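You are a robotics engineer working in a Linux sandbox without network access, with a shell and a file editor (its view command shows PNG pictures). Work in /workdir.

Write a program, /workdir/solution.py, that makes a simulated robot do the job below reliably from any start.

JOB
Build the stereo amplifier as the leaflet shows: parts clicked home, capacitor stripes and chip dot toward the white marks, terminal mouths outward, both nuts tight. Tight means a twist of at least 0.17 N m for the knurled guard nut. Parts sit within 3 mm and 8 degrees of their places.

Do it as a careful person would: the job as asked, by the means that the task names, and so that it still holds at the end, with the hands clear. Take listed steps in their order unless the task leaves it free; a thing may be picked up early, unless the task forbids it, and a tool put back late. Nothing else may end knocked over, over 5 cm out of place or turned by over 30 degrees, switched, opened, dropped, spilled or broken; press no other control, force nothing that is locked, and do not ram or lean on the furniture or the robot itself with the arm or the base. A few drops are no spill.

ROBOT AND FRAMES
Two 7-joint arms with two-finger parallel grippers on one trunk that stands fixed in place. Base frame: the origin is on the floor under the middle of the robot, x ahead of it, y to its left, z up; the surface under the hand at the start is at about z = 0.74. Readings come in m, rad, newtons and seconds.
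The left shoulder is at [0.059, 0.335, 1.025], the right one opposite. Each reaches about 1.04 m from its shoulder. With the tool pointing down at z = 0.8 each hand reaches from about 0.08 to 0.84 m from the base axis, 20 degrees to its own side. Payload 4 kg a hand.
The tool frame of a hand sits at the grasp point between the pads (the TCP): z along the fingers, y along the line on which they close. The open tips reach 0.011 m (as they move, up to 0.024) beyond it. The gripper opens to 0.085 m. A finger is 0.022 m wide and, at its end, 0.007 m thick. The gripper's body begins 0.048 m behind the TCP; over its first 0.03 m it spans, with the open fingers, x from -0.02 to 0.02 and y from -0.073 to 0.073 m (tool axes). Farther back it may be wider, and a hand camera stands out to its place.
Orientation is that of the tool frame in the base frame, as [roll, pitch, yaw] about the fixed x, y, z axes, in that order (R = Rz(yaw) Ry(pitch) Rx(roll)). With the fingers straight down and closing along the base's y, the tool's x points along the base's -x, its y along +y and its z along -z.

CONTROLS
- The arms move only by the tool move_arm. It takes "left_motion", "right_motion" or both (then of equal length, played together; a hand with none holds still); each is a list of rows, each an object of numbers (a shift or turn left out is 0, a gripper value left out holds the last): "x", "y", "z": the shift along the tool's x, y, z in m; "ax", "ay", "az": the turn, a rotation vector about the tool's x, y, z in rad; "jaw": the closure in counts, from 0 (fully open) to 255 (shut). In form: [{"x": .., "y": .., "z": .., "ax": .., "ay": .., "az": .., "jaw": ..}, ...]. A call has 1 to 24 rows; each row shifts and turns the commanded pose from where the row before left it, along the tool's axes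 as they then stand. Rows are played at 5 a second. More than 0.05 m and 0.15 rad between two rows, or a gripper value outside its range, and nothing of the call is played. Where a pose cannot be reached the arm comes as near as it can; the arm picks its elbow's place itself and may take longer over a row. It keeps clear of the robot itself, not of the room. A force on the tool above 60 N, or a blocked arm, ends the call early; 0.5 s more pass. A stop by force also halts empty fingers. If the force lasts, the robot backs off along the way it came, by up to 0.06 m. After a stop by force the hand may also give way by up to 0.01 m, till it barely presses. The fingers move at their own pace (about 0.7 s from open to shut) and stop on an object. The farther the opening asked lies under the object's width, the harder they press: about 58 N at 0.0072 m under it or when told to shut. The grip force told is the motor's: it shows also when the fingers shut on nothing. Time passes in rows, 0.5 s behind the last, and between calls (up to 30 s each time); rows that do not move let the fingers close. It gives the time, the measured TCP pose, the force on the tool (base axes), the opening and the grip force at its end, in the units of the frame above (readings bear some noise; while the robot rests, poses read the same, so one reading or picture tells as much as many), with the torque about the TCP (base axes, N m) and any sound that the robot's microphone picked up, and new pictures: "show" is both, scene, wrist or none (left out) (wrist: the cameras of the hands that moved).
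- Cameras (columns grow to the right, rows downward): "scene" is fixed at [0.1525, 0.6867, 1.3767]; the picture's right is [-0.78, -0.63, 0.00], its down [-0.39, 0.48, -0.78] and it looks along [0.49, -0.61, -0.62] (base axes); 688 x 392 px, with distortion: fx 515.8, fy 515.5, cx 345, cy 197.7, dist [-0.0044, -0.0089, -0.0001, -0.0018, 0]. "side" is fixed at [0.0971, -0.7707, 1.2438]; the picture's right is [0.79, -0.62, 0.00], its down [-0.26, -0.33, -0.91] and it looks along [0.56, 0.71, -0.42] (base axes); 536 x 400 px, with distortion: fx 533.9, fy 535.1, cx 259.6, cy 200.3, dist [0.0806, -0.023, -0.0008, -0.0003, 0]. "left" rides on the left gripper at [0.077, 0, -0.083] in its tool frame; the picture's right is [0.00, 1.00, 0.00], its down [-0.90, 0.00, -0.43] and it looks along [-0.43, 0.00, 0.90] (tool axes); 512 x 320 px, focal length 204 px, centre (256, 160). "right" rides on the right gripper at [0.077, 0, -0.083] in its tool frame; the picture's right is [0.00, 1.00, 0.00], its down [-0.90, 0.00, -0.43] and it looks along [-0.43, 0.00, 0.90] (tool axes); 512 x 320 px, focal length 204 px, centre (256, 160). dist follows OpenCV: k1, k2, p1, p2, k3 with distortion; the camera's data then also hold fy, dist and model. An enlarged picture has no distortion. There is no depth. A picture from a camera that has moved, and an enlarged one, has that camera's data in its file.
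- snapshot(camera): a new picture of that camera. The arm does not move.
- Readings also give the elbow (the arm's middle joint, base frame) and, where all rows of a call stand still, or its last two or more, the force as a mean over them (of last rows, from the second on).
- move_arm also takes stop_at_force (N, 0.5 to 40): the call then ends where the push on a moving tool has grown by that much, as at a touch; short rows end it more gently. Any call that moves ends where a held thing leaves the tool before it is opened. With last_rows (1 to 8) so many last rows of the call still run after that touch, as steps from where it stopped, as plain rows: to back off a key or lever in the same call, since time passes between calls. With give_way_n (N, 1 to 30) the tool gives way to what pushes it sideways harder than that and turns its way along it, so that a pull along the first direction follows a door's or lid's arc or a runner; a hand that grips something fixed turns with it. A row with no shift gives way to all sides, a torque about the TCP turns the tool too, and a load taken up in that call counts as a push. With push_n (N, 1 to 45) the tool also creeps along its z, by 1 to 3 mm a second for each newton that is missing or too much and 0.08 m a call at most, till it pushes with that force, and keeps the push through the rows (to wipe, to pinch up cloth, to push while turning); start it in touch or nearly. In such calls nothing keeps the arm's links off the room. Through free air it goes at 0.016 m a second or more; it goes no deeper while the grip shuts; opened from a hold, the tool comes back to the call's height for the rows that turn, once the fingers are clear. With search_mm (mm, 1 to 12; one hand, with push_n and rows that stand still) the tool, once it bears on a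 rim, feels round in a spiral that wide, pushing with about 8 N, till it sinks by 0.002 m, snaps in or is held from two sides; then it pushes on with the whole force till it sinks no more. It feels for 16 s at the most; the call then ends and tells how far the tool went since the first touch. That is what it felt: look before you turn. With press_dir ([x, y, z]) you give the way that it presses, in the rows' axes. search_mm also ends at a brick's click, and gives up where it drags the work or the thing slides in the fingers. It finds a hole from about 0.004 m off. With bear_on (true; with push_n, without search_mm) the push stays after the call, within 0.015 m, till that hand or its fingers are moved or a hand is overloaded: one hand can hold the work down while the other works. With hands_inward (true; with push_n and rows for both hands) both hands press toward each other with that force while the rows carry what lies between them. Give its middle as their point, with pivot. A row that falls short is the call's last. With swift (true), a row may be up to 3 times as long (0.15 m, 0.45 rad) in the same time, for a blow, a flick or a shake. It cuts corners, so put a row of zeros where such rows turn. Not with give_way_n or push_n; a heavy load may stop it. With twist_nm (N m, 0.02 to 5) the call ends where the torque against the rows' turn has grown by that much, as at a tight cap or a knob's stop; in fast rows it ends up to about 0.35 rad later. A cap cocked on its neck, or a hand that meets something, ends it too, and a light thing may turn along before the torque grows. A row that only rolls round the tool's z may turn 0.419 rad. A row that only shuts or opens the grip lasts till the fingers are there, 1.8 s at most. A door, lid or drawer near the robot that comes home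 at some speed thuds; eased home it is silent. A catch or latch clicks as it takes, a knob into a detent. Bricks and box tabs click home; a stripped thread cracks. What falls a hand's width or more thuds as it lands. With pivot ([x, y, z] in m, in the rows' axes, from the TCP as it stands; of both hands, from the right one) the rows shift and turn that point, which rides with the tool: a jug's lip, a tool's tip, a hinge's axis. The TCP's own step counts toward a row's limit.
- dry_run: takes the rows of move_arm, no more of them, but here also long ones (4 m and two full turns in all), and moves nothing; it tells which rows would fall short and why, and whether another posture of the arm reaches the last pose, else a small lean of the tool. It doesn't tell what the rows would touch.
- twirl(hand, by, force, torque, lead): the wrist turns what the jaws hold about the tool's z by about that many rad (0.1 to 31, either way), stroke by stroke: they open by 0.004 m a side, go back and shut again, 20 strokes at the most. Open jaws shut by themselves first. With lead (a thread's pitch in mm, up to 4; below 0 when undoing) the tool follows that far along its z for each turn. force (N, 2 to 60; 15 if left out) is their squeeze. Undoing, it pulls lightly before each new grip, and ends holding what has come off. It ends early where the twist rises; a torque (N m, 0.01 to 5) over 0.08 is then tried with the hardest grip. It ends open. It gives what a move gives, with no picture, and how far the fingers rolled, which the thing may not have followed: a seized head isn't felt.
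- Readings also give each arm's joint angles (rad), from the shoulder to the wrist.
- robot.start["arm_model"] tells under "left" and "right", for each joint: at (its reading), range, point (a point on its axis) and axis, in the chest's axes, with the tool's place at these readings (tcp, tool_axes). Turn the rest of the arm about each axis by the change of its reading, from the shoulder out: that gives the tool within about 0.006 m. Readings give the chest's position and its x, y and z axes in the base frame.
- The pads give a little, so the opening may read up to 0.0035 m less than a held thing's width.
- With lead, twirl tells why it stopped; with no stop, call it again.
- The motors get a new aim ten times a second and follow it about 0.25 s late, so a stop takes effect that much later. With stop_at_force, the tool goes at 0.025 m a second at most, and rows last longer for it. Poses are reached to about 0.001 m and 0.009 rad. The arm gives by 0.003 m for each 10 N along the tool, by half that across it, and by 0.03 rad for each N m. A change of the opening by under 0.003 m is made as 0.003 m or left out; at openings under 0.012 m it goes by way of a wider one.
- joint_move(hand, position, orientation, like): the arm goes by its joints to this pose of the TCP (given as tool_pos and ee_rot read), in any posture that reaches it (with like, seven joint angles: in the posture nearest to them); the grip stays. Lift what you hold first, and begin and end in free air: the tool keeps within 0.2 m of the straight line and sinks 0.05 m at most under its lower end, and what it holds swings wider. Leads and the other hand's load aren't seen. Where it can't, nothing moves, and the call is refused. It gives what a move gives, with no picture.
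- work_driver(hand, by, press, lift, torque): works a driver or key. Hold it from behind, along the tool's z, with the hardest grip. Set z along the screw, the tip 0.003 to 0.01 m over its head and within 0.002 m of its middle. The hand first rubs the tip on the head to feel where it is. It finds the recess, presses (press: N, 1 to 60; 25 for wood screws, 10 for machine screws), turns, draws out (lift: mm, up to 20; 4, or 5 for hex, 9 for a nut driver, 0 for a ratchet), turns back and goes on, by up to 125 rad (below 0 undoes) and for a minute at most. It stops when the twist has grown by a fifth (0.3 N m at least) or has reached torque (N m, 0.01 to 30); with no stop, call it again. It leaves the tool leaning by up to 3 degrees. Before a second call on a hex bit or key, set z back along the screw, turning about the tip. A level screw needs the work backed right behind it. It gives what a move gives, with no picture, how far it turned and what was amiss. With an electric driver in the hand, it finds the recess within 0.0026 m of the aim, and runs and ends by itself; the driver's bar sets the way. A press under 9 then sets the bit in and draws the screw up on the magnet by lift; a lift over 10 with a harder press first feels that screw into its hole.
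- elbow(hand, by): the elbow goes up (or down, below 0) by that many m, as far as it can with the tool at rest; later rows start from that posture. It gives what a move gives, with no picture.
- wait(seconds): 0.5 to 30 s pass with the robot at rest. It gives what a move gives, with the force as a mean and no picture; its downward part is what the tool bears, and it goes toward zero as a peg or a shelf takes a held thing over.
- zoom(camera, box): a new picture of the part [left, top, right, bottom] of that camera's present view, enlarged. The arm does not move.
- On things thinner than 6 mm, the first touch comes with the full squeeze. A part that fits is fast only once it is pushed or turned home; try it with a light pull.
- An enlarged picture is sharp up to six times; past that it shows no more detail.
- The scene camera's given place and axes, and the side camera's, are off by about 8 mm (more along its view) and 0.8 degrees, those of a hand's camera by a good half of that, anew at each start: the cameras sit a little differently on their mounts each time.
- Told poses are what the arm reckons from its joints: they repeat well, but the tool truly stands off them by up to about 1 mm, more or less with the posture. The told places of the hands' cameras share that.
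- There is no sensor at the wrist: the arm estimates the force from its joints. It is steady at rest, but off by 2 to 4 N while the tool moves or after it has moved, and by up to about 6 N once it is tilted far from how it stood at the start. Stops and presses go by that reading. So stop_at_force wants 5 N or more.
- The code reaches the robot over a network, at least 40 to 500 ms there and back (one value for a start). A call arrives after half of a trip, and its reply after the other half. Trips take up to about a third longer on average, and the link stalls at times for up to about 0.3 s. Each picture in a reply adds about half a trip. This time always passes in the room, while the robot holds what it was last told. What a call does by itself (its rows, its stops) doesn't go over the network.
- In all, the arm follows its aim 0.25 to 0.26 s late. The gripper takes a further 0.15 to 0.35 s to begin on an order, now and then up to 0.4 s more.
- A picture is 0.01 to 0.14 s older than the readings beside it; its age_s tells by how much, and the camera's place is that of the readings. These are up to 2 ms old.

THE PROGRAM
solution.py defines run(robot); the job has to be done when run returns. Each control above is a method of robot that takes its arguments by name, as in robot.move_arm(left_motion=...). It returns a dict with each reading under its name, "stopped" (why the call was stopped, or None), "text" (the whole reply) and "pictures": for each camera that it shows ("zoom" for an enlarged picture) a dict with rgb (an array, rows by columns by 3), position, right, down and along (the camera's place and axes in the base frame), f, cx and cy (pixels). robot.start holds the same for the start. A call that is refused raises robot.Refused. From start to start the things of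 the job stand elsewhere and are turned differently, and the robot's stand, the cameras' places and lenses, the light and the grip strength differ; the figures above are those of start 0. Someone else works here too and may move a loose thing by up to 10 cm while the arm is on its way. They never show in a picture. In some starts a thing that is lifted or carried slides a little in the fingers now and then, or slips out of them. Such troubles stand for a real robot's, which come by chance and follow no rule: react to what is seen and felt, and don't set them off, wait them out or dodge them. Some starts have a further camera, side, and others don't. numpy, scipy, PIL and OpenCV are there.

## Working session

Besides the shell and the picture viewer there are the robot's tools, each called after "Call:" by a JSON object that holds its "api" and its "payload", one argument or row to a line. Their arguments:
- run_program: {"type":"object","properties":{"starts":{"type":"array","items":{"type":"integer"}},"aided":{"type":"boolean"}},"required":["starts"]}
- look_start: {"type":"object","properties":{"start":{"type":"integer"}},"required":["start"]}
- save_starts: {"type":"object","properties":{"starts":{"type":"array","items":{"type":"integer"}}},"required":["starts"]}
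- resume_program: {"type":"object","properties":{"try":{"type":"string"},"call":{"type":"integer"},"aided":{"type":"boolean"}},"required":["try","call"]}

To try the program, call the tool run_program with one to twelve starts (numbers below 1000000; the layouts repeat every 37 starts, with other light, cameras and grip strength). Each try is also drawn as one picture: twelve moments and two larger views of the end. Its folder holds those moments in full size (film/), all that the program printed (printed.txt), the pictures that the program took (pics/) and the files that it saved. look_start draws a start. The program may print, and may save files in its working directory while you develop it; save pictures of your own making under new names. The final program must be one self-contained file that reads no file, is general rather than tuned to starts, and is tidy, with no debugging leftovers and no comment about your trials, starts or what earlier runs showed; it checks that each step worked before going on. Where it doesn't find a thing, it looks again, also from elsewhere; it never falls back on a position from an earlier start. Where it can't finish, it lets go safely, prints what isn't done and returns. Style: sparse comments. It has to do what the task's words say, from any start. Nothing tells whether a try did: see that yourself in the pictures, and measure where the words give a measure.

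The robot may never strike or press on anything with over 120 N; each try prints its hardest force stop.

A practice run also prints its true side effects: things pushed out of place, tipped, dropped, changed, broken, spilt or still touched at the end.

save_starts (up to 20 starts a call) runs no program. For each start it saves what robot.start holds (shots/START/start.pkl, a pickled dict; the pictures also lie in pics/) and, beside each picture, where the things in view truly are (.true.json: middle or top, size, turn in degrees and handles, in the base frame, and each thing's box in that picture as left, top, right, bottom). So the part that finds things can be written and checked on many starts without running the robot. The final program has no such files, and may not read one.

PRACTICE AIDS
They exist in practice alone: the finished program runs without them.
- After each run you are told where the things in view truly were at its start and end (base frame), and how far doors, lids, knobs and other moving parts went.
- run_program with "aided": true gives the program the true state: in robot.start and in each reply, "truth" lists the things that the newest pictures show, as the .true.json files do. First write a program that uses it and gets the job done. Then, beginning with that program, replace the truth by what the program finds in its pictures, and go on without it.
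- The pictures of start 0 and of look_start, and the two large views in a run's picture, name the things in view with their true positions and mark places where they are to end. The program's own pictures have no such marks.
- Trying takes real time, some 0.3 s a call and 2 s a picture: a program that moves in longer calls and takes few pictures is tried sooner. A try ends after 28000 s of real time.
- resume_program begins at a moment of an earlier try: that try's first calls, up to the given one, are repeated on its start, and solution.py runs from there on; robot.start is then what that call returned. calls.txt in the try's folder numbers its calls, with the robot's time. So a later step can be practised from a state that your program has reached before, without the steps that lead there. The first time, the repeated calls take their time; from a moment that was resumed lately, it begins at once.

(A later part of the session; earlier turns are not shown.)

```bash
cd /workdir; cat src/e_arm.py; cat src/j_assembly.py
```

```text
# ---------------------------------------------------------------- the arms

TIGHT = 0.26  # N m, with a margin for the error of the arm's estimate


class Trouble(Exception):
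    """A step didn't work out; the caller looks again and tries anew."""


class OutOfReach(Trouble):
    pass


class Gone(Trouble):
    """A part isn't where it was."""


class Blocked(Trouble):
    """The hand met something that it didn't know of."""


class Shifted(Trouble):
    """The board isn't where it was."""


class Stuck(Exception):
    """The job can't be finished."""


def lean_and_yaw(R):
    lean = turn_onto(-EZ, R[:, 2])
    flat = lean.T @ R @ DOWN
    return turn_vector(lean), np.arctan2(flat[1, 0], flat[0, 0])


def wrapped(a):
    return (a + np.pi) % (2 * np.pi) - np.pi


def between(A, B, share, yaw_change):
    (lean0, yaw0), (lean1, _) = lean_and_yaw(A[:3, :3]), lean_and_yaw(B[:3, :3])
    R = turn(lean0 + (lean1 - lean0) * share) @ spin(yaw0 + yaw_change * share) @ DOWN
    return frame(R, A[:3, 3] + (B[:3, 3] - A[:3, 3]) * share)


def line(A, B, yaw_change=None, pace=1.0):
    """Poses from A to B, near enough to each other to be played as rows."""
    (lean0, yaw0), (lean1, yaw1) = lean_and_yaw(A[:3, :3]), lean_and_yaw(B[:3, :3])
    change = wrapped(yaw1 - yaw0) if yaw_change is None else yaw_change
    turning = abs(change) + np.linalg.norm(lean1 - lean0)
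    count = int(max(np.linalg.norm(B[:3, 3] - A[:3, 3]) / 0.04, turning / 0.14) / pace) + 1
    return [between(A, B, share, change) for share in np.arange(1, count + 1) / count]


class Arm:
    """One arm, with its poses in the frame on which both arms agree."""
    UPPER, FORE, WRIST, SWIVEL = 0.421, 0.314, 0.3095, 0.2
    EASY = -0.45, 0.35, -0.8, 1.6, 0.25, 1.35

    def __init__(self, robot, hand):
        self.robot, self.hand = robot, hand
        self.side = 1 if hand == "left" else -1
        start = robot.start
        self.shoulder = np.array(start["chest position"]) + np.array(start["arm_model"][hand]["point"][1])
        self.agreed, self.mount = np.eye(4), np.eye(4)
        self.holding, self.snaps = 0.0, 0
        self.note(start)
        self.aim = self.tool
        self.camera = inverse(self.tool) @ View(start["pictures"][hand]).told
        lens = start["pictures"][hand]
        self.f, self.centre = lens["f"], np.array([lens["cx"], lens["cy"]])
        self.size = np.array(lens["rgb"].shape[1::-1])

    def note(self, reply):
        hand = self.hand
        self.reply = reply
        told = frame(Rotation.from_euler("xyz", reply[hand + "_ee_rot"]).as_matrix(), reply[hand + "_tool_pos"])
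        self.tool = self.agreed @ told
        self.opening = reply[hand + "_gripper_width"]
        self.joints = np.array(reply[hand + "_joint angles"])
        self.elbow = np.array(reply[hand + "_elbow"])
        self.force = np.array(reply.get(hand + "_mean force", reply[hand + "_force"]))
        heard = " ".join(re.findall("heard:.*", reply.get("text", "")))
        self.snaps += heard.count("snap") + heard.count("click") - heard.count("pop")
        if 'heard' in reply.get('text', ''): log('HEARD', self.hand, extra(reply))
        if self.holding and ("left the tool" in (reply["stopped"] or "") or self.opening < self.holding - 4 * MM):
            log('SLIP', self.hand, self.tool[:3, 3] * 1e3, self.opening * 1e3, self.holding * 1e3, extra(reply))
            self.holding, self.aim = 0.0, self.tool
            raise Gone("the part slipped out")
        return reply

    def order(self, control, **arguments):
        try:
            return self.note(getattr(self.robot, control)(**arguments))
        except self.robot.Refused as refusal:
            raise OutOfReach(str(refusal))

    def agree(self, correction):
        self.agreed, self.shoulder = correction @ self.agreed, apply(correction, self.shoulder)
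        self.tool, self.aim = correction @ self.tool, correction @ self.aim

    def elbow_circle(self, wrist):
        span = wrist - self.shoulder
        distance = np.linalg.norm(span, axis=-1)
        u = span / distance[..., None]
        up = unit(EZ - u * u[..., 2:])
        cos = np.clip((self.UPPER ** 2 + distance ** 2 - self.FORE ** 2) / (2 * self.UPPER * distance), -1, 1)
        return distance, u * cos[..., None], up, self.side * np.cross(up, u), np.sqrt(1 - cos ** 2)[..., None]

    def swivel(self):
        _, _, up, out, _ = self.elbow_circle(self.tool[:3, 3] - self.WRIST * self.tool[:3, 2])
        upper = apply(self.agreed, self.elbow) - self.shoulder
        return np.arctan2(upper @ out, upper @ up)

    def posture(self, T, swivel=SWIVEL):
        """Stretch, wrist bend, wrist roll and forearm heading for tool poses, from a plain model of the arm."""
        y, z = T[..., :3, 1], T[..., :3, 2]
        wrist = T[..., :3, 3] - self.WRIST * z
        distance, forward, up, out, sin = self.elbow_circle(wrist)
        fore = unit(wrist - self.shoulder - self.UPPER * (forward + sin * (np.cos(swivel) * up + np.sin(swivel) * out)))
        hinge = unit(np.cross(fore, z))
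        roll = wrapped(np.pi + self.side * np.arctan2((np.cross(hinge, y) * z).sum(-1), (hinge * y).sum(-1)))
        return distance, np.arccos(np.clip((fore * z).sum(-1), -1, 1)), roll

    def strain(self, T):
        """0 for a pose that is easy to take, 1 and more for one that is likely out of reach."""
        distance, bend, roll = self.posture(T)
        wrist = T[..., :3, 3] - self.WRIST * T[..., :3, 2]
        return np.max([0 * distance, (distance - 0.67) / 0.058, (0.40 - distance) / 0.08, (bend - 1.7) / 0.27,
                       (0.5 - bend) / 0.25, (np.abs(roll) - 2.5) / 0.42, (0.2 - wrist[..., 0] + self.shoulder[0]) / 0.08,
                       np.minimum(wrist[..., 2] - SHELF + 0.02, wrist[..., 0] + 0.08) / 0.02], 0)

    def twist(self):
        """How far the arm is from its easy posture; above 1 it is cramped, or its wrist is bent the other way."""
        return max(abs(self.swivel() - self.SWIVEL) / 0.8, np.abs(self.joints[[0, 2, 4]]).max() / 2.2, 2 * (self.joints[5] < 0))

    def rows(self, poses):
        steps = [gap(before, pose) for before, pose in zip([self.aim, *poses], poses)]
        return [dict(zip(("x", "y", "z", "ax", "ay", "az"), map(float, step))) for step in steps]

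    def reaches(self, poses):
        """Whether the arm can follow the poses from where it is."""
        poses = poses[::-1][::(len(poses) - 1) // 24 + 1][::-1]
        try:
            text = self.robot.dry_run(**{self.hand + "_motion": self.rows(poses)})["text"]
            if "fall short" in text: log('SHORT', self.hand, len(poses), self.strain(np.array(poses)).max(), self.swivel(), self.joints, re.sub(r'row (\d+, )+', 'row ', text)[:200])
            return "fall short" not in text
        except self.robot.Refused:
            return False

    def play(self, poses, opening=None, **options):
        """Follows the poses; gives the last reply, early if a call was stopped."""
        for first in range(0, len(poses), 24):
            part = poses[first:first + 24]
            rows = self.rows(part)
            if opening is not None and first == 0:
                rows[0]["jaw"] = round(np.interp(opening, [0, 0.0088, 0.0285, 0.0525, 0.085], [255, 230, 170, 100, 0]))
            reply = self.order("move_arm", **{self.hand + "_motion": rows}, **options)
            self.aim = part[-1]
            if reply["stopped"] or "out of reach" in reply["text"]:
                self.aim = self.tool
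                break
        return reply

    def follow(self, poses, opening=None):
        reply = self.play(poses, opening)
        miss = gap(poses[-1], self.tool)
        if reply["stopped"] or np.linalg.norm(miss[:3]) > 0.01 or np.linalg.norm(miss[3:]) > 0.08:
            log('FOLLOW', miss * 1e3, self.force, self.joints, extra(reply))
            self.play(line(self.aim, self.tool))
            failure = OutOfReach if "out of reach" in reply["text"] else Blocked
            raise failure(f"the {self.hand} hand didn't get where it should")

    def settle(self, goal, tolerance=0.25 * MM):
        """Goes to a pose nearby and takes up what the joints' friction leaves over."""
        self.follow(line(self.aim, goal) + [goal])
        for _ in range(3):
            miss = gap(self.tool, goal)
            if np.linalg.norm(miss[:3]) + 0.04 * np.linalg.norm(miss[3:]) < tolerance:
                break
            self.follow([nudged(goal, 0.8 * miss)] * 2)
            self.aim = goal

    def rise(self, height):
        self.follow(line(self.aim, lifted(self.aim, height), pace=0.6))
        self.aim = self.tool

    def feel_down(self, level, force=6):
        """Lowers the TCP slowly to the level; gives how far above it the hand came to bear.

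        The force reading errs in motion, so a touch has to be felt twice.
        """
        for _ in range(6):
            before = self.tool[2, 3]
            reply = self.play(line(self.aim, lifted(self.aim, level - self.aim[2, 3]), pace=0.1), stop_at_force=force)
            log('   feel', (self.tool[2, 3] - level) * 1e3, self.force, bool(reply['stopped']))
            if not reply["stopped"] or before - self.tool[2, 3] < MM:
                break
        return self.tool[2, 3] - level

    def push(self, force, shift=0 * EZ, **options):
        """Pushes straight down. The arm's give would skew a plain push away from the shoulder."""
        way = self.tool[:3, :3].T @ unit(0.25 * unit((self.shoulder - self.tool[:3, 3]) * [1, 1, 0]) - EZ)
        poses = [shifted(self.aim, shift * share) for share in np.linspace(0, 1, 6 + int(np.linalg.norm(shift) / (4 * MM)))]
        reply = self.play(poses, push_n=force, press_dir=way.tolist(), **options)
        log('  push', force, options, self.tool[:3, 3] * 1e3, 'F', self.force, extra(reply))
        return reply

    def ease_off(self):
        self.push(2)
        self.aim = self.tool

    def grip(self, opening):
        self.holding = 0.0
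        self.play([self.aim], opening)

    def twirl(self, by):
        """Turns a nut down till it is tight, or off if by is below 0; gives how far the fingers rolled."""
        self.holding = 0.0
        reply = self.order("twirl", hand=self.hand, by=by, force=20, torque=TIGHT if by > 0 else 1.5 * TIGHT, lead=np.copysign(0.8, by))
        self.aim = self.tool
        log('twirl', self.tool[:3, 3] * 1e3, self.force, self.opening * 1e3, extra(reply))
        rolled = re.search(r"rolled: (-?[\d.]+)", reply["text"])
        return abs(float(rolled[1])) if rolled else 0.0

    def rest(self):
        self.order("wait", seconds=0.5)

    def crossing(self, first, last, change, pull, pace=1.0):
        """A way from first to last that turns by the change, its middle pulled toward an easy pose."""
        half = between(first, last, 0.5, change)
        half[:2, 3] += pull * (self.shoulder + [0.45, -0.1 * self.side, 0] - half[:3, 3])[:2]
        half[:3, :3] = turn(-pull * lean_and_yaw(half[:3, :3])[0]) @ half[:3, :3]
        return line(first, half, change / 2, pace) + line(half, last, change / 2, pace)

    def awkwardness(self, poses):
        """How much a way would wind the wrist to its end or straighten it; either swings the elbow toward the trunk."""
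        _, bend, roll = self.posture(np.array([self.aim, *poses]))
        roll = np.unwrap(roll + np.pi * (self.joints[5] < 0))
        roll = np.abs(roll + 2 * np.pi * round((self.joints[6] - roll[0]) / (2 * np.pi)))
        unsure = roll[-1] > 3.3 or self.joints[5] < 0.3 and len(poses) > 6
        return round(np.maximum(roll - 2.8, 0).sum() + 3 * np.maximum(0.3 - bend, 0).sum() + 6 * unsure)

    def routes(self, goal, relief, opening, load, limit):
        """Ways to the goal, no more awkward than the limit: up, across at a level that clears everything, and down."""
        start = self.aim
        change = wrapped(lean_and_yaw(goal[:3, :3])[1] - lean_and_yaw(start[:3, :3])[1])
        ways = itertools.product((change, change - np.copysign(2 * np.pi, change)), (0, 0.5, 1))
        ways = {way: self.awkwardness(self.crossing(start, goal, *way)) for way in ways}
        for way in sorted((way for way in ways if ways[way] <= limit), key=ways.get):
            for level in min(start[2, 3], goal[2, 3]) + np.array([0, 15, 30, 50, 75, 100, 135, 175, 220]) * MM:
                first, last = (lifted(T, max(level - T[2, 3], 0)) for T in (start, goal))
                if relief.passes(np.array([first] + self.crossing(first, last, *way, 0.35)), opening, load).all():
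                    up = line(start, first) + [first] if level > start[2, 3] else []
                    down = [last] + line(last, goal) if level > goal[2, 3] else []
                    yield up + self.crossing(first, last, *way) + down
                    break

    def go(self, goal, relief, load=NOTHING, opening=None, onward=0.0, limit=np.inf):
        """Takes a way to the goal from whose end the hand can sink onward, if there is one."""
        for route in self.routes(goal, relief, max(self.opening, opening or 0), load, limit):
            if self.reaches(route + [lifted(goal, -onward)]):
                log('    go', self.hand, len(route), self.awkwardness(route), bool(self.holding), self.joints, self.swivel())
                self.follow(route, opening)
                log('    went', self.joints, self.swivel())
                return True
        return False

    def travel(self, goal, relief, load=NOTHING, opening=None, onward=0.0):
        """Goes to the goal through free air."""
        self.tuck_elbow()
        if (self.holding or self.twist() < 1) and self.go(goal, relief, load, opening, onward, limit=5):
            return
        if self.twist() > 0.5:
            self.unwind(relief, load)
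        if not self.go(goal, relief, load, opening, onward):
            raise OutOfReach(f"the {self.hand} hand finds no way")

    def withdraw(self, offset, relief, load=NOTHING):
        """Goes to a spot before the shoulder, turned in any way that suits the arm."""
        lean, yaw = lean_and_yaw(self.aim[:3, :3])
        spot = self.shoulder + np.array(offset) * [1, self.side, 1]
        for kept, change in itertools.product((0, 1), (0, 0.9, -0.9, 1.8, -1.8, 3)):
            goal = frame(turn(kept * lean) @ spin(yaw + change) @ DOWN, spot)
            if (self.joints[5] < 0 or abs(self.posture(goal)[2]) < 2.5) and self.go(goal, relief, load):
                return
        raise OutOfReach(f"the {self.hand} hand finds no way back")

    def unwind(self, relief, load=NOTHING):
        """Brings the joints back to their easy posture, high over the table's near side."""
        log('UNWIND', self.hand, self.joints, self.swivel())
        self.withdraw((0.36, -0.03, 0.02), relief, load)
        goal = frame(spin(self.side * 1.5) @ DOWN, self.tool[:3, 3])
        told, easy = inverse(self.agreed) @ goal, np.r_[self.EASY, self.posture(goal)[2]]
        flipped = wrapped(easy * [1, 1, 1, 1, 1, -1, 1] + [0, 0, 0, 0, np.pi, 0, np.pi])
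< truncated lines 299-468 >
...t down")
        self.let_go(arm.tool @ self.held)

    def see_board(self, view, screens):
        """The board's pose as this view has it, with the arm's error in that posture."""
        board, best = self.shop.board, None
        ring = [view.pose[:3, :3] @ heading(a * DEG) for a in range(0, 360, 60)]
        for shift in [0 * EZ] + [way * far * MM for far in (2.5, 5) for way in ring]:
            start = shifted(board, shift)
            seen = fit([view], BOARD, start, (2.5, 1.5, 0.8, 0.5), (start, stiffness(MM, 0.1 * DEG)), screens[2:])
            best = seen if best is None or seen.support > best.support + 0.01 else best
            if best.support > 0.72:
                break
        point = view.onto_level(view.size / 2, 0)
        log('board', best.support, len(best.matches[0][0].points), (apply(best.pose @ inverse(board), point) - point) * 1e3, gap(board, best.pose)[3:] / DEG, np.linalg.norm(shift) * 1e3)
        if best.support < 0.5:
            raise Shifted("the board isn't where it was")
        return best.pose

    def line_up(self, seat, rim):
        """Brings the part over its seat; gives the tool's pose for when it is home."""
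        self.carry(self.shop.board @ seat, rim + 0.009)
        middle = self.middle()
        view = self.arm.photo(middle - EZ * (rim / 2 + 0.008), self.window + 0.04 + rim)
        self.see_hold(view)
        pose, screens = view.tool @ self.held, self.shop.screens(middle, self.thing)
        if marks_elsewhere(view, self.kind, pose, screens):
            raise Gone(f"the {self.kind.name} seems to be held another way round")
        board = self.see_board(view, screens + [(self.kind.shape, pose)])
        return board @ seat @ inverse(self.held)

    def insert(self, place):
        """Sets the part into its place as far as the fingers' hold can push it; gives how high it then stood."""
        arm, kind = self.arm, self.kind
        seat = kind.twin_near(place, inverse(self.shop.board) @ self.move.end)
        rim = kind.rim - place[2, 3]
        entered = rim - max(1.2 * MM, rim / 4)
        for attempt, twist in enumerate(np.array([0, 0.9, -0.9]) * MM / kind.shape.radius):
            goal, strayed = self.line_up(seat @ frame(spin(twist)), rim), False
            arm.settle(lifted(goal, rim + 2.5 * MM))
            height = arm.feel_down(goal[2, 3] - 4 * MM) - 4 * MM
            log('touch', (arm.tool[:3, 3] - goal[:3, 3]) * 1e3, 'rim', rim * 1e3, arm.force)
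            sunk = height < entered
            if height > (entered if kind.push or kind is NUT else 2.5 * MM) and not self.clicked():
                found = "two sides" in arm.push(10, search_mm=3)["text"]
                arm.ease_off()
                height = arm.feel_down(goal[2, 3] - 4 * MM) - 4 * MM
                aside = np.linalg.norm((arm.tool - goal)[:2, 3])
                strayed = aside > 5 * MM
                self.shop.jolted |= strayed
                lodged = (found or attempt == 2) and not strayed and height < rim + MM < 6 * MM
                sunk = lodged or height < entered and aside < 8 * MM
                log('searched', sunk, (arm.tool[:3, 3] - goal[:3, 3]) * 1e3)
            if kind.push and (sunk or not strayed) and not self.clicked():
                arm.push(min(kind.push, 14))
                if kind.push > 14 and not self.clicked():
                    arm.push(kind.push)
                arm.ease_off()
            log('pushed', self.clicked(), (arm.tool[:3, 3] - goal[:3, 3]) * 1e3)
            if (sunk and (kind is not NUT or self.screw(attempt == 2))) or self.clicked():
                self.let_go(self.shop.board @ seat)
                return height
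            arm.rise(goal[2, 3] + rim + 0.009 - arm.tool[2, 3])
        raise Trouble(f"the {kind.name} doesn't go in")

    def screw(self, for_good):
        """Turns the nut down till it is tight. One that jams early or doesn't take is undone, to be set on anew."""
        arm, turned = self.arm, 0.0
        arm.push(6)
        for _ in range(6):
            turned += arm.twirl(25)
            if "torque" in (arm.reply["stopped"] or ""):
                break
        else:
            turned = 0.0
        if turned > 22:
            return True
        if for_good:
            self.shop.doubts.append("a nut didn't come tight")
            return True
        for _ in range(6):
            if arm.twirl(-25) == 0 or arm.opening < self.move.width + 2 * MM:
                break
        if abs(arm.opening - self.move.width) > 3.6 * MM:
            raise Gone("the nut didn't come off in the hand")
        arm.holding = arm.opening
        return False

    def inspect(self, place):
        """Looks whether the part stands in its place, from a second side if in doubt; gives how high it stands."""
        shop, kind, seat = self.shop, self.kind, self.shop.board @ place
        spot, window, views = apply(seat, kind.shape.middle), self.window + 0.04, []
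        while len(views) < 2:
            if views or shop.active.opening < 5 * MM:
                views.append(shop.look_closely(spot, views, window))
            else:
                shop.active.rest()
                views.append(shop.active.photo(spot, window))
            views[-1].correct(shop.board @ inverse(self.see_board(views[-1], shop.screens(spot))))
            seen = guess_in_place(views, kind, seat, shop.screens(spot, self.thing))
            aside, tilt = np.linalg.norm((seen.pose - seat)[:2, 3]), np.linalg.norm(gap(seat, seen.pose)[3:])
            straight = aside < 1.5 * MM + 0.004 * tilt and tilt < kind.wobble
            views[-1].held, views[-1].name = seen.pose, kind.name
            log('seated', keep(views[-1], 'seated'), seen.support, seen.merit, (seen.pose - seat)[:3, 3] * 1e3, gap(seat, seen.pose)[3:] / DEG, straight)
            if straight and seen.support > 0.68:
                break
        if seen.support < (0.42 if straight else 0.55):
            raise Gone(f"the {kind.name} isn't to be seen in its place")
        if not straight:
            self.thing.see(kind, seen.pose)
            raise Trouble(f"the {kind.name} sits askew")
        return (seen.pose - seat)[2, 3]

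    def press_home(self, place):
        """Presses on the part's top with shut fingers; tells whether it is home."""
        kind = self.kind
        arm, pose = self.shop.poise(apply(self.shop.board @ place, EZ * kind.shape.high[2]), self.thing)
        arm.feel_down(pose[2, 3] - 3 * MM)
        log('press', arm.hand, (arm.tool[:3, 3] - pose[:3, 3]) * 1e3)
        for force in (20, 33, 45) if kind.push else (10,):
            if not self.clicked():
                arm.push(force)
        if kind.push and not self.clicked():
            arm.play([lifted(arm.aim, -k * MM) for k in (1, 2, 3, 4, 4, 4)])
            log('  extra', arm.force, extra(arm.reply))
        arm.ease_off()
        height = arm.tool[2, 3] - pose[2, 3]
        log('pressed', self.clicked(), (arm.tool[:3, 3] - pose[:3, 3]) * 1e3)
        arm.rise(0.04)
        return self.clicked() if kind.push else height < 2.5 * MM

    def build_in(self, place):
        """Tells whether the part is home."""
        self.snaps = self.shop.snaps()
        height = self.insert(place)
        if self.clicked() or self.kind is NUT:
            return True
        self.inspect(place)
        if self.kind is SLEEVE or not self.kind.push and height < 2.5 * MM or self.press_home(place):
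            return True
        height = self.inspect(place)
        self.thing.see(self.kind, lifted(self.shop.board @ place, height))
        return False


# ---------------------------------------------------------------- the whole job

def persist(step, *arguments):
    for _ in range(2):
        with contextlib.suppress(Trouble):
            return step(*arguments)
        log('TROUBLE in', step.__name__)
    return step(*arguments)


class Assembly(Workshop):

    def __init__(self, robot):
        super().__init__(robot)
        self.errand = self.thing = None
        self.shunned, self.doubts = [], []

    def snaps(self):
        return sum(arm.snaps for arm in self.arms)

    def poise(self, top, thing, shift=0 * EZ):
        """Brings shut fingers over the top of a part; gives the arm and the pose in which they touch it."""
        arms = sorted(self.arms, key=lambda arm: arm is not self.active)
        for arm, pose in itertools.islice(pressing_poses(arms, top, self.relief([thing]), shift), 0, 24, 4):
            self.take_turn(arm)
            with contextlib.suppress(OutOfReach):
                arm.travel(lifted(pose, 0.03), self.relief(), opening=SHUT, onward=0.035)
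                arm.settle(lifted(pose, 0.012), 0.6 * MM)
                return arm, pose
        raise OutOfReach(f"the fingers can't get at the {thing.kind.name}")

    def draw_out(self, thing, place):
        """Draws a part that no grasp fits into the open, under the finger tips."""
        kind, relief = thing.kind, self.relief([thing])
        top = np.r_[thing.spot[:2], apply(thing.pose, kind.shape.hull)[:, 2].max()]
        shifts = ways_out(kind, thing.true_pose, relief)[:16]
        helpful = (s for s in shifts if plan(self.arms, kind, shifted(thing.true_pose, s), place, relief, self.shunned)[0])
        for shift in itertools.chain(helpful, shifts):
            with contextlib.suppress(OutOfReach):
                log('DRAG', thing.kind.name, thing.spot * 1e3, shift * 1e3)
                arm, pose = self.poise(top, thing, shift)
                arm.feel_down(pose[2, 3] - 8 * MM)
                arm.push(6, shift)
                arm.ease_off()
                raise Gone(f"the {kind.name} has been drawn out")
        raise Gone(f"the fingers can't get at the {kind.name}")

    def next_move(self, kind, place):
        """Plans an errand for a loose part of the kind; tells whether it ends in the place.

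        A part whose marks haven't been seen is first stood up on the bench.
        """
        if self.jolted:
            self.find_board_again()
        self.gather([kind], SLANTS)
        things = sorted(self.loose([kind]), key=lambda thing: np.linalg.norm(thing.spot - self.active.tool[:3, 3]))
        if not things:
            raise Stuck(f"no {kind.name} is to be found")
        for self.thing in things:
            goal, relief = self.board @ place, self.relief([self.thing])
            if not self.thing.marks_seen:
                goal = resting(kind, np.eye(3), next(free_spots(self.arms, relief, self.thing.spot), self.thing.spot))
            move, last = plan(self.arms, kind, self.thing.true_pose, goal, relief, self.shunned)
            if move:
                log('== PLAN', kind.name, move.arm.hand, *(round(float(np.sign(T[2, 0]) * angle(T[:3, 2], -EZ) / DEG)) for T in (move.start @ move.hold, move.end @ move.hold)), float(move.cost), last, self.thing.spot * 1e3, move.end[:3, 3] * 1e3)
                self.errand = Errand(self, self.thing, move)
                return last and self.thing.marks_seen
        self.draw_out(self.thing, self.board @ place)

    def recover(self, trouble):
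        """Frees the hand, and looks again at what the trouble has put in doubt."""
        arm, errand, thing = self.active, self.errand, self.thing
        dropped = errand and errand.carrying and not arm.holding
        near = thing.spot if thing and isinstance(trouble, Gone) and not dropped else arm.tool[:3, 3]
        if errand and (arm.holding or not errand.taken):
            self.shunned.append((errand.arm, (errand.move.end if errand.taken else errand.move.start) @ errand.move.hold))
        if arm.holding:
            arm.rise(0.03)
            errand.put_down(errand.move.start)
        elif arm.tool[2, 3] < 0.12:
            arm.grip(max(arm.opening, errand.opening if errand else 0))
            arm.rise(0.05)
        lost = [thing] if isinstance(trouble, Gone) or dropped else []
        if isinstance(trouble, Blocked):
            lost += [t for t in self.loose() if np.linalg.norm((t.spot - near)[:2]) < 0.12]
        self.things = [t for t in self.things if t.kind and t not in lost]
        self.errand = self.thing = None
        if isinstance(trouble, (Shifted, Blocked)):
            self.find_board_again()
        self.gather([t.kind for t in lost if t], SLANTS[:2], near)
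        for t in lost:
            if t and t.kind in self.missing():
                self.look_again(t)

    def build_in(self, kind, place):
        """Works at one part till it is home."""
        trouble, unheard = None, 0
        for _ in range(20):
            try:
                if trouble:
                    self.recover(trouble)
                trouble = self.errand = self.thing = None
                last = self.next_move(kind, place)
                self.errand.pick()
                if not last:
                    self.errand.put_down(self.errand.move.end)
                    if not self.thing.marks_seen:
                        raise Gone(f"the marks of the {kind.name} haven't been seen")
                    continue
                home = self.errand.build_in(place)
                unheard += not home
                if home or unheard > 2:
                    self.doubts += [f"the {kind.name} may not be fully home"] * (not home)
                    self.thing.place, self.shunned = place, []
                    return
            except Trouble as error:
                log('TROUBLE', type(error).__name__, error, self.active.tool[:3, 3] * 1e3)
                trouble = error
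        raise Stuck(f"the {kind.name} couldn't be put in: {trouble}")

    def prepare(self):
        views = self.find_board()
        for arm, view in zip(self.arms, views):
            persist(self.calibrate, arm)
            view.told = arm.agreed @ view.told
            arm.placed(view)
        persist(self.note_fixtures, views)
        persist(self.gather, KIT, SLANTS[:2])

    def clear_off(self):
        """Sets down what a hand still holds, and takes both hands away."""
        for arm in self.arms:
            with contextlib.suppress(Trouble):
                if arm.holding:
                    arm.feel_down(TABLE)
                    arm.grip(arm.opening + SLACK)
                if arm.tool[2, 3] < 0.12:
                    arm.rise(0.05)
            with contextlib.suppress(Trouble):
                self.park(arm)


def run(robot):
    assembly = Assembly(robot)
    steps = [(kind, place) for kind in KIT for place in kind.places]
    try:
        assembly.prepare()
        while steps:
            assembly.build_in(*steps[0])
            steps.pop(0)
        if assembly.snaps() < sum(len(kind.places) for kind in KIT if kind.push):
            assembly.doubts.append("not every part was heard to click home and stay")
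    except (Stuck, Trouble, robot.Refused) as reason:
        print(f"Stopped: {reason}. Not put in:", ", ".join(kind.name for kind, _ in steps))
    for doubt in assembly.doubts:
        print("Not done for sure:", doubt)
    assembly.clear_off()
```

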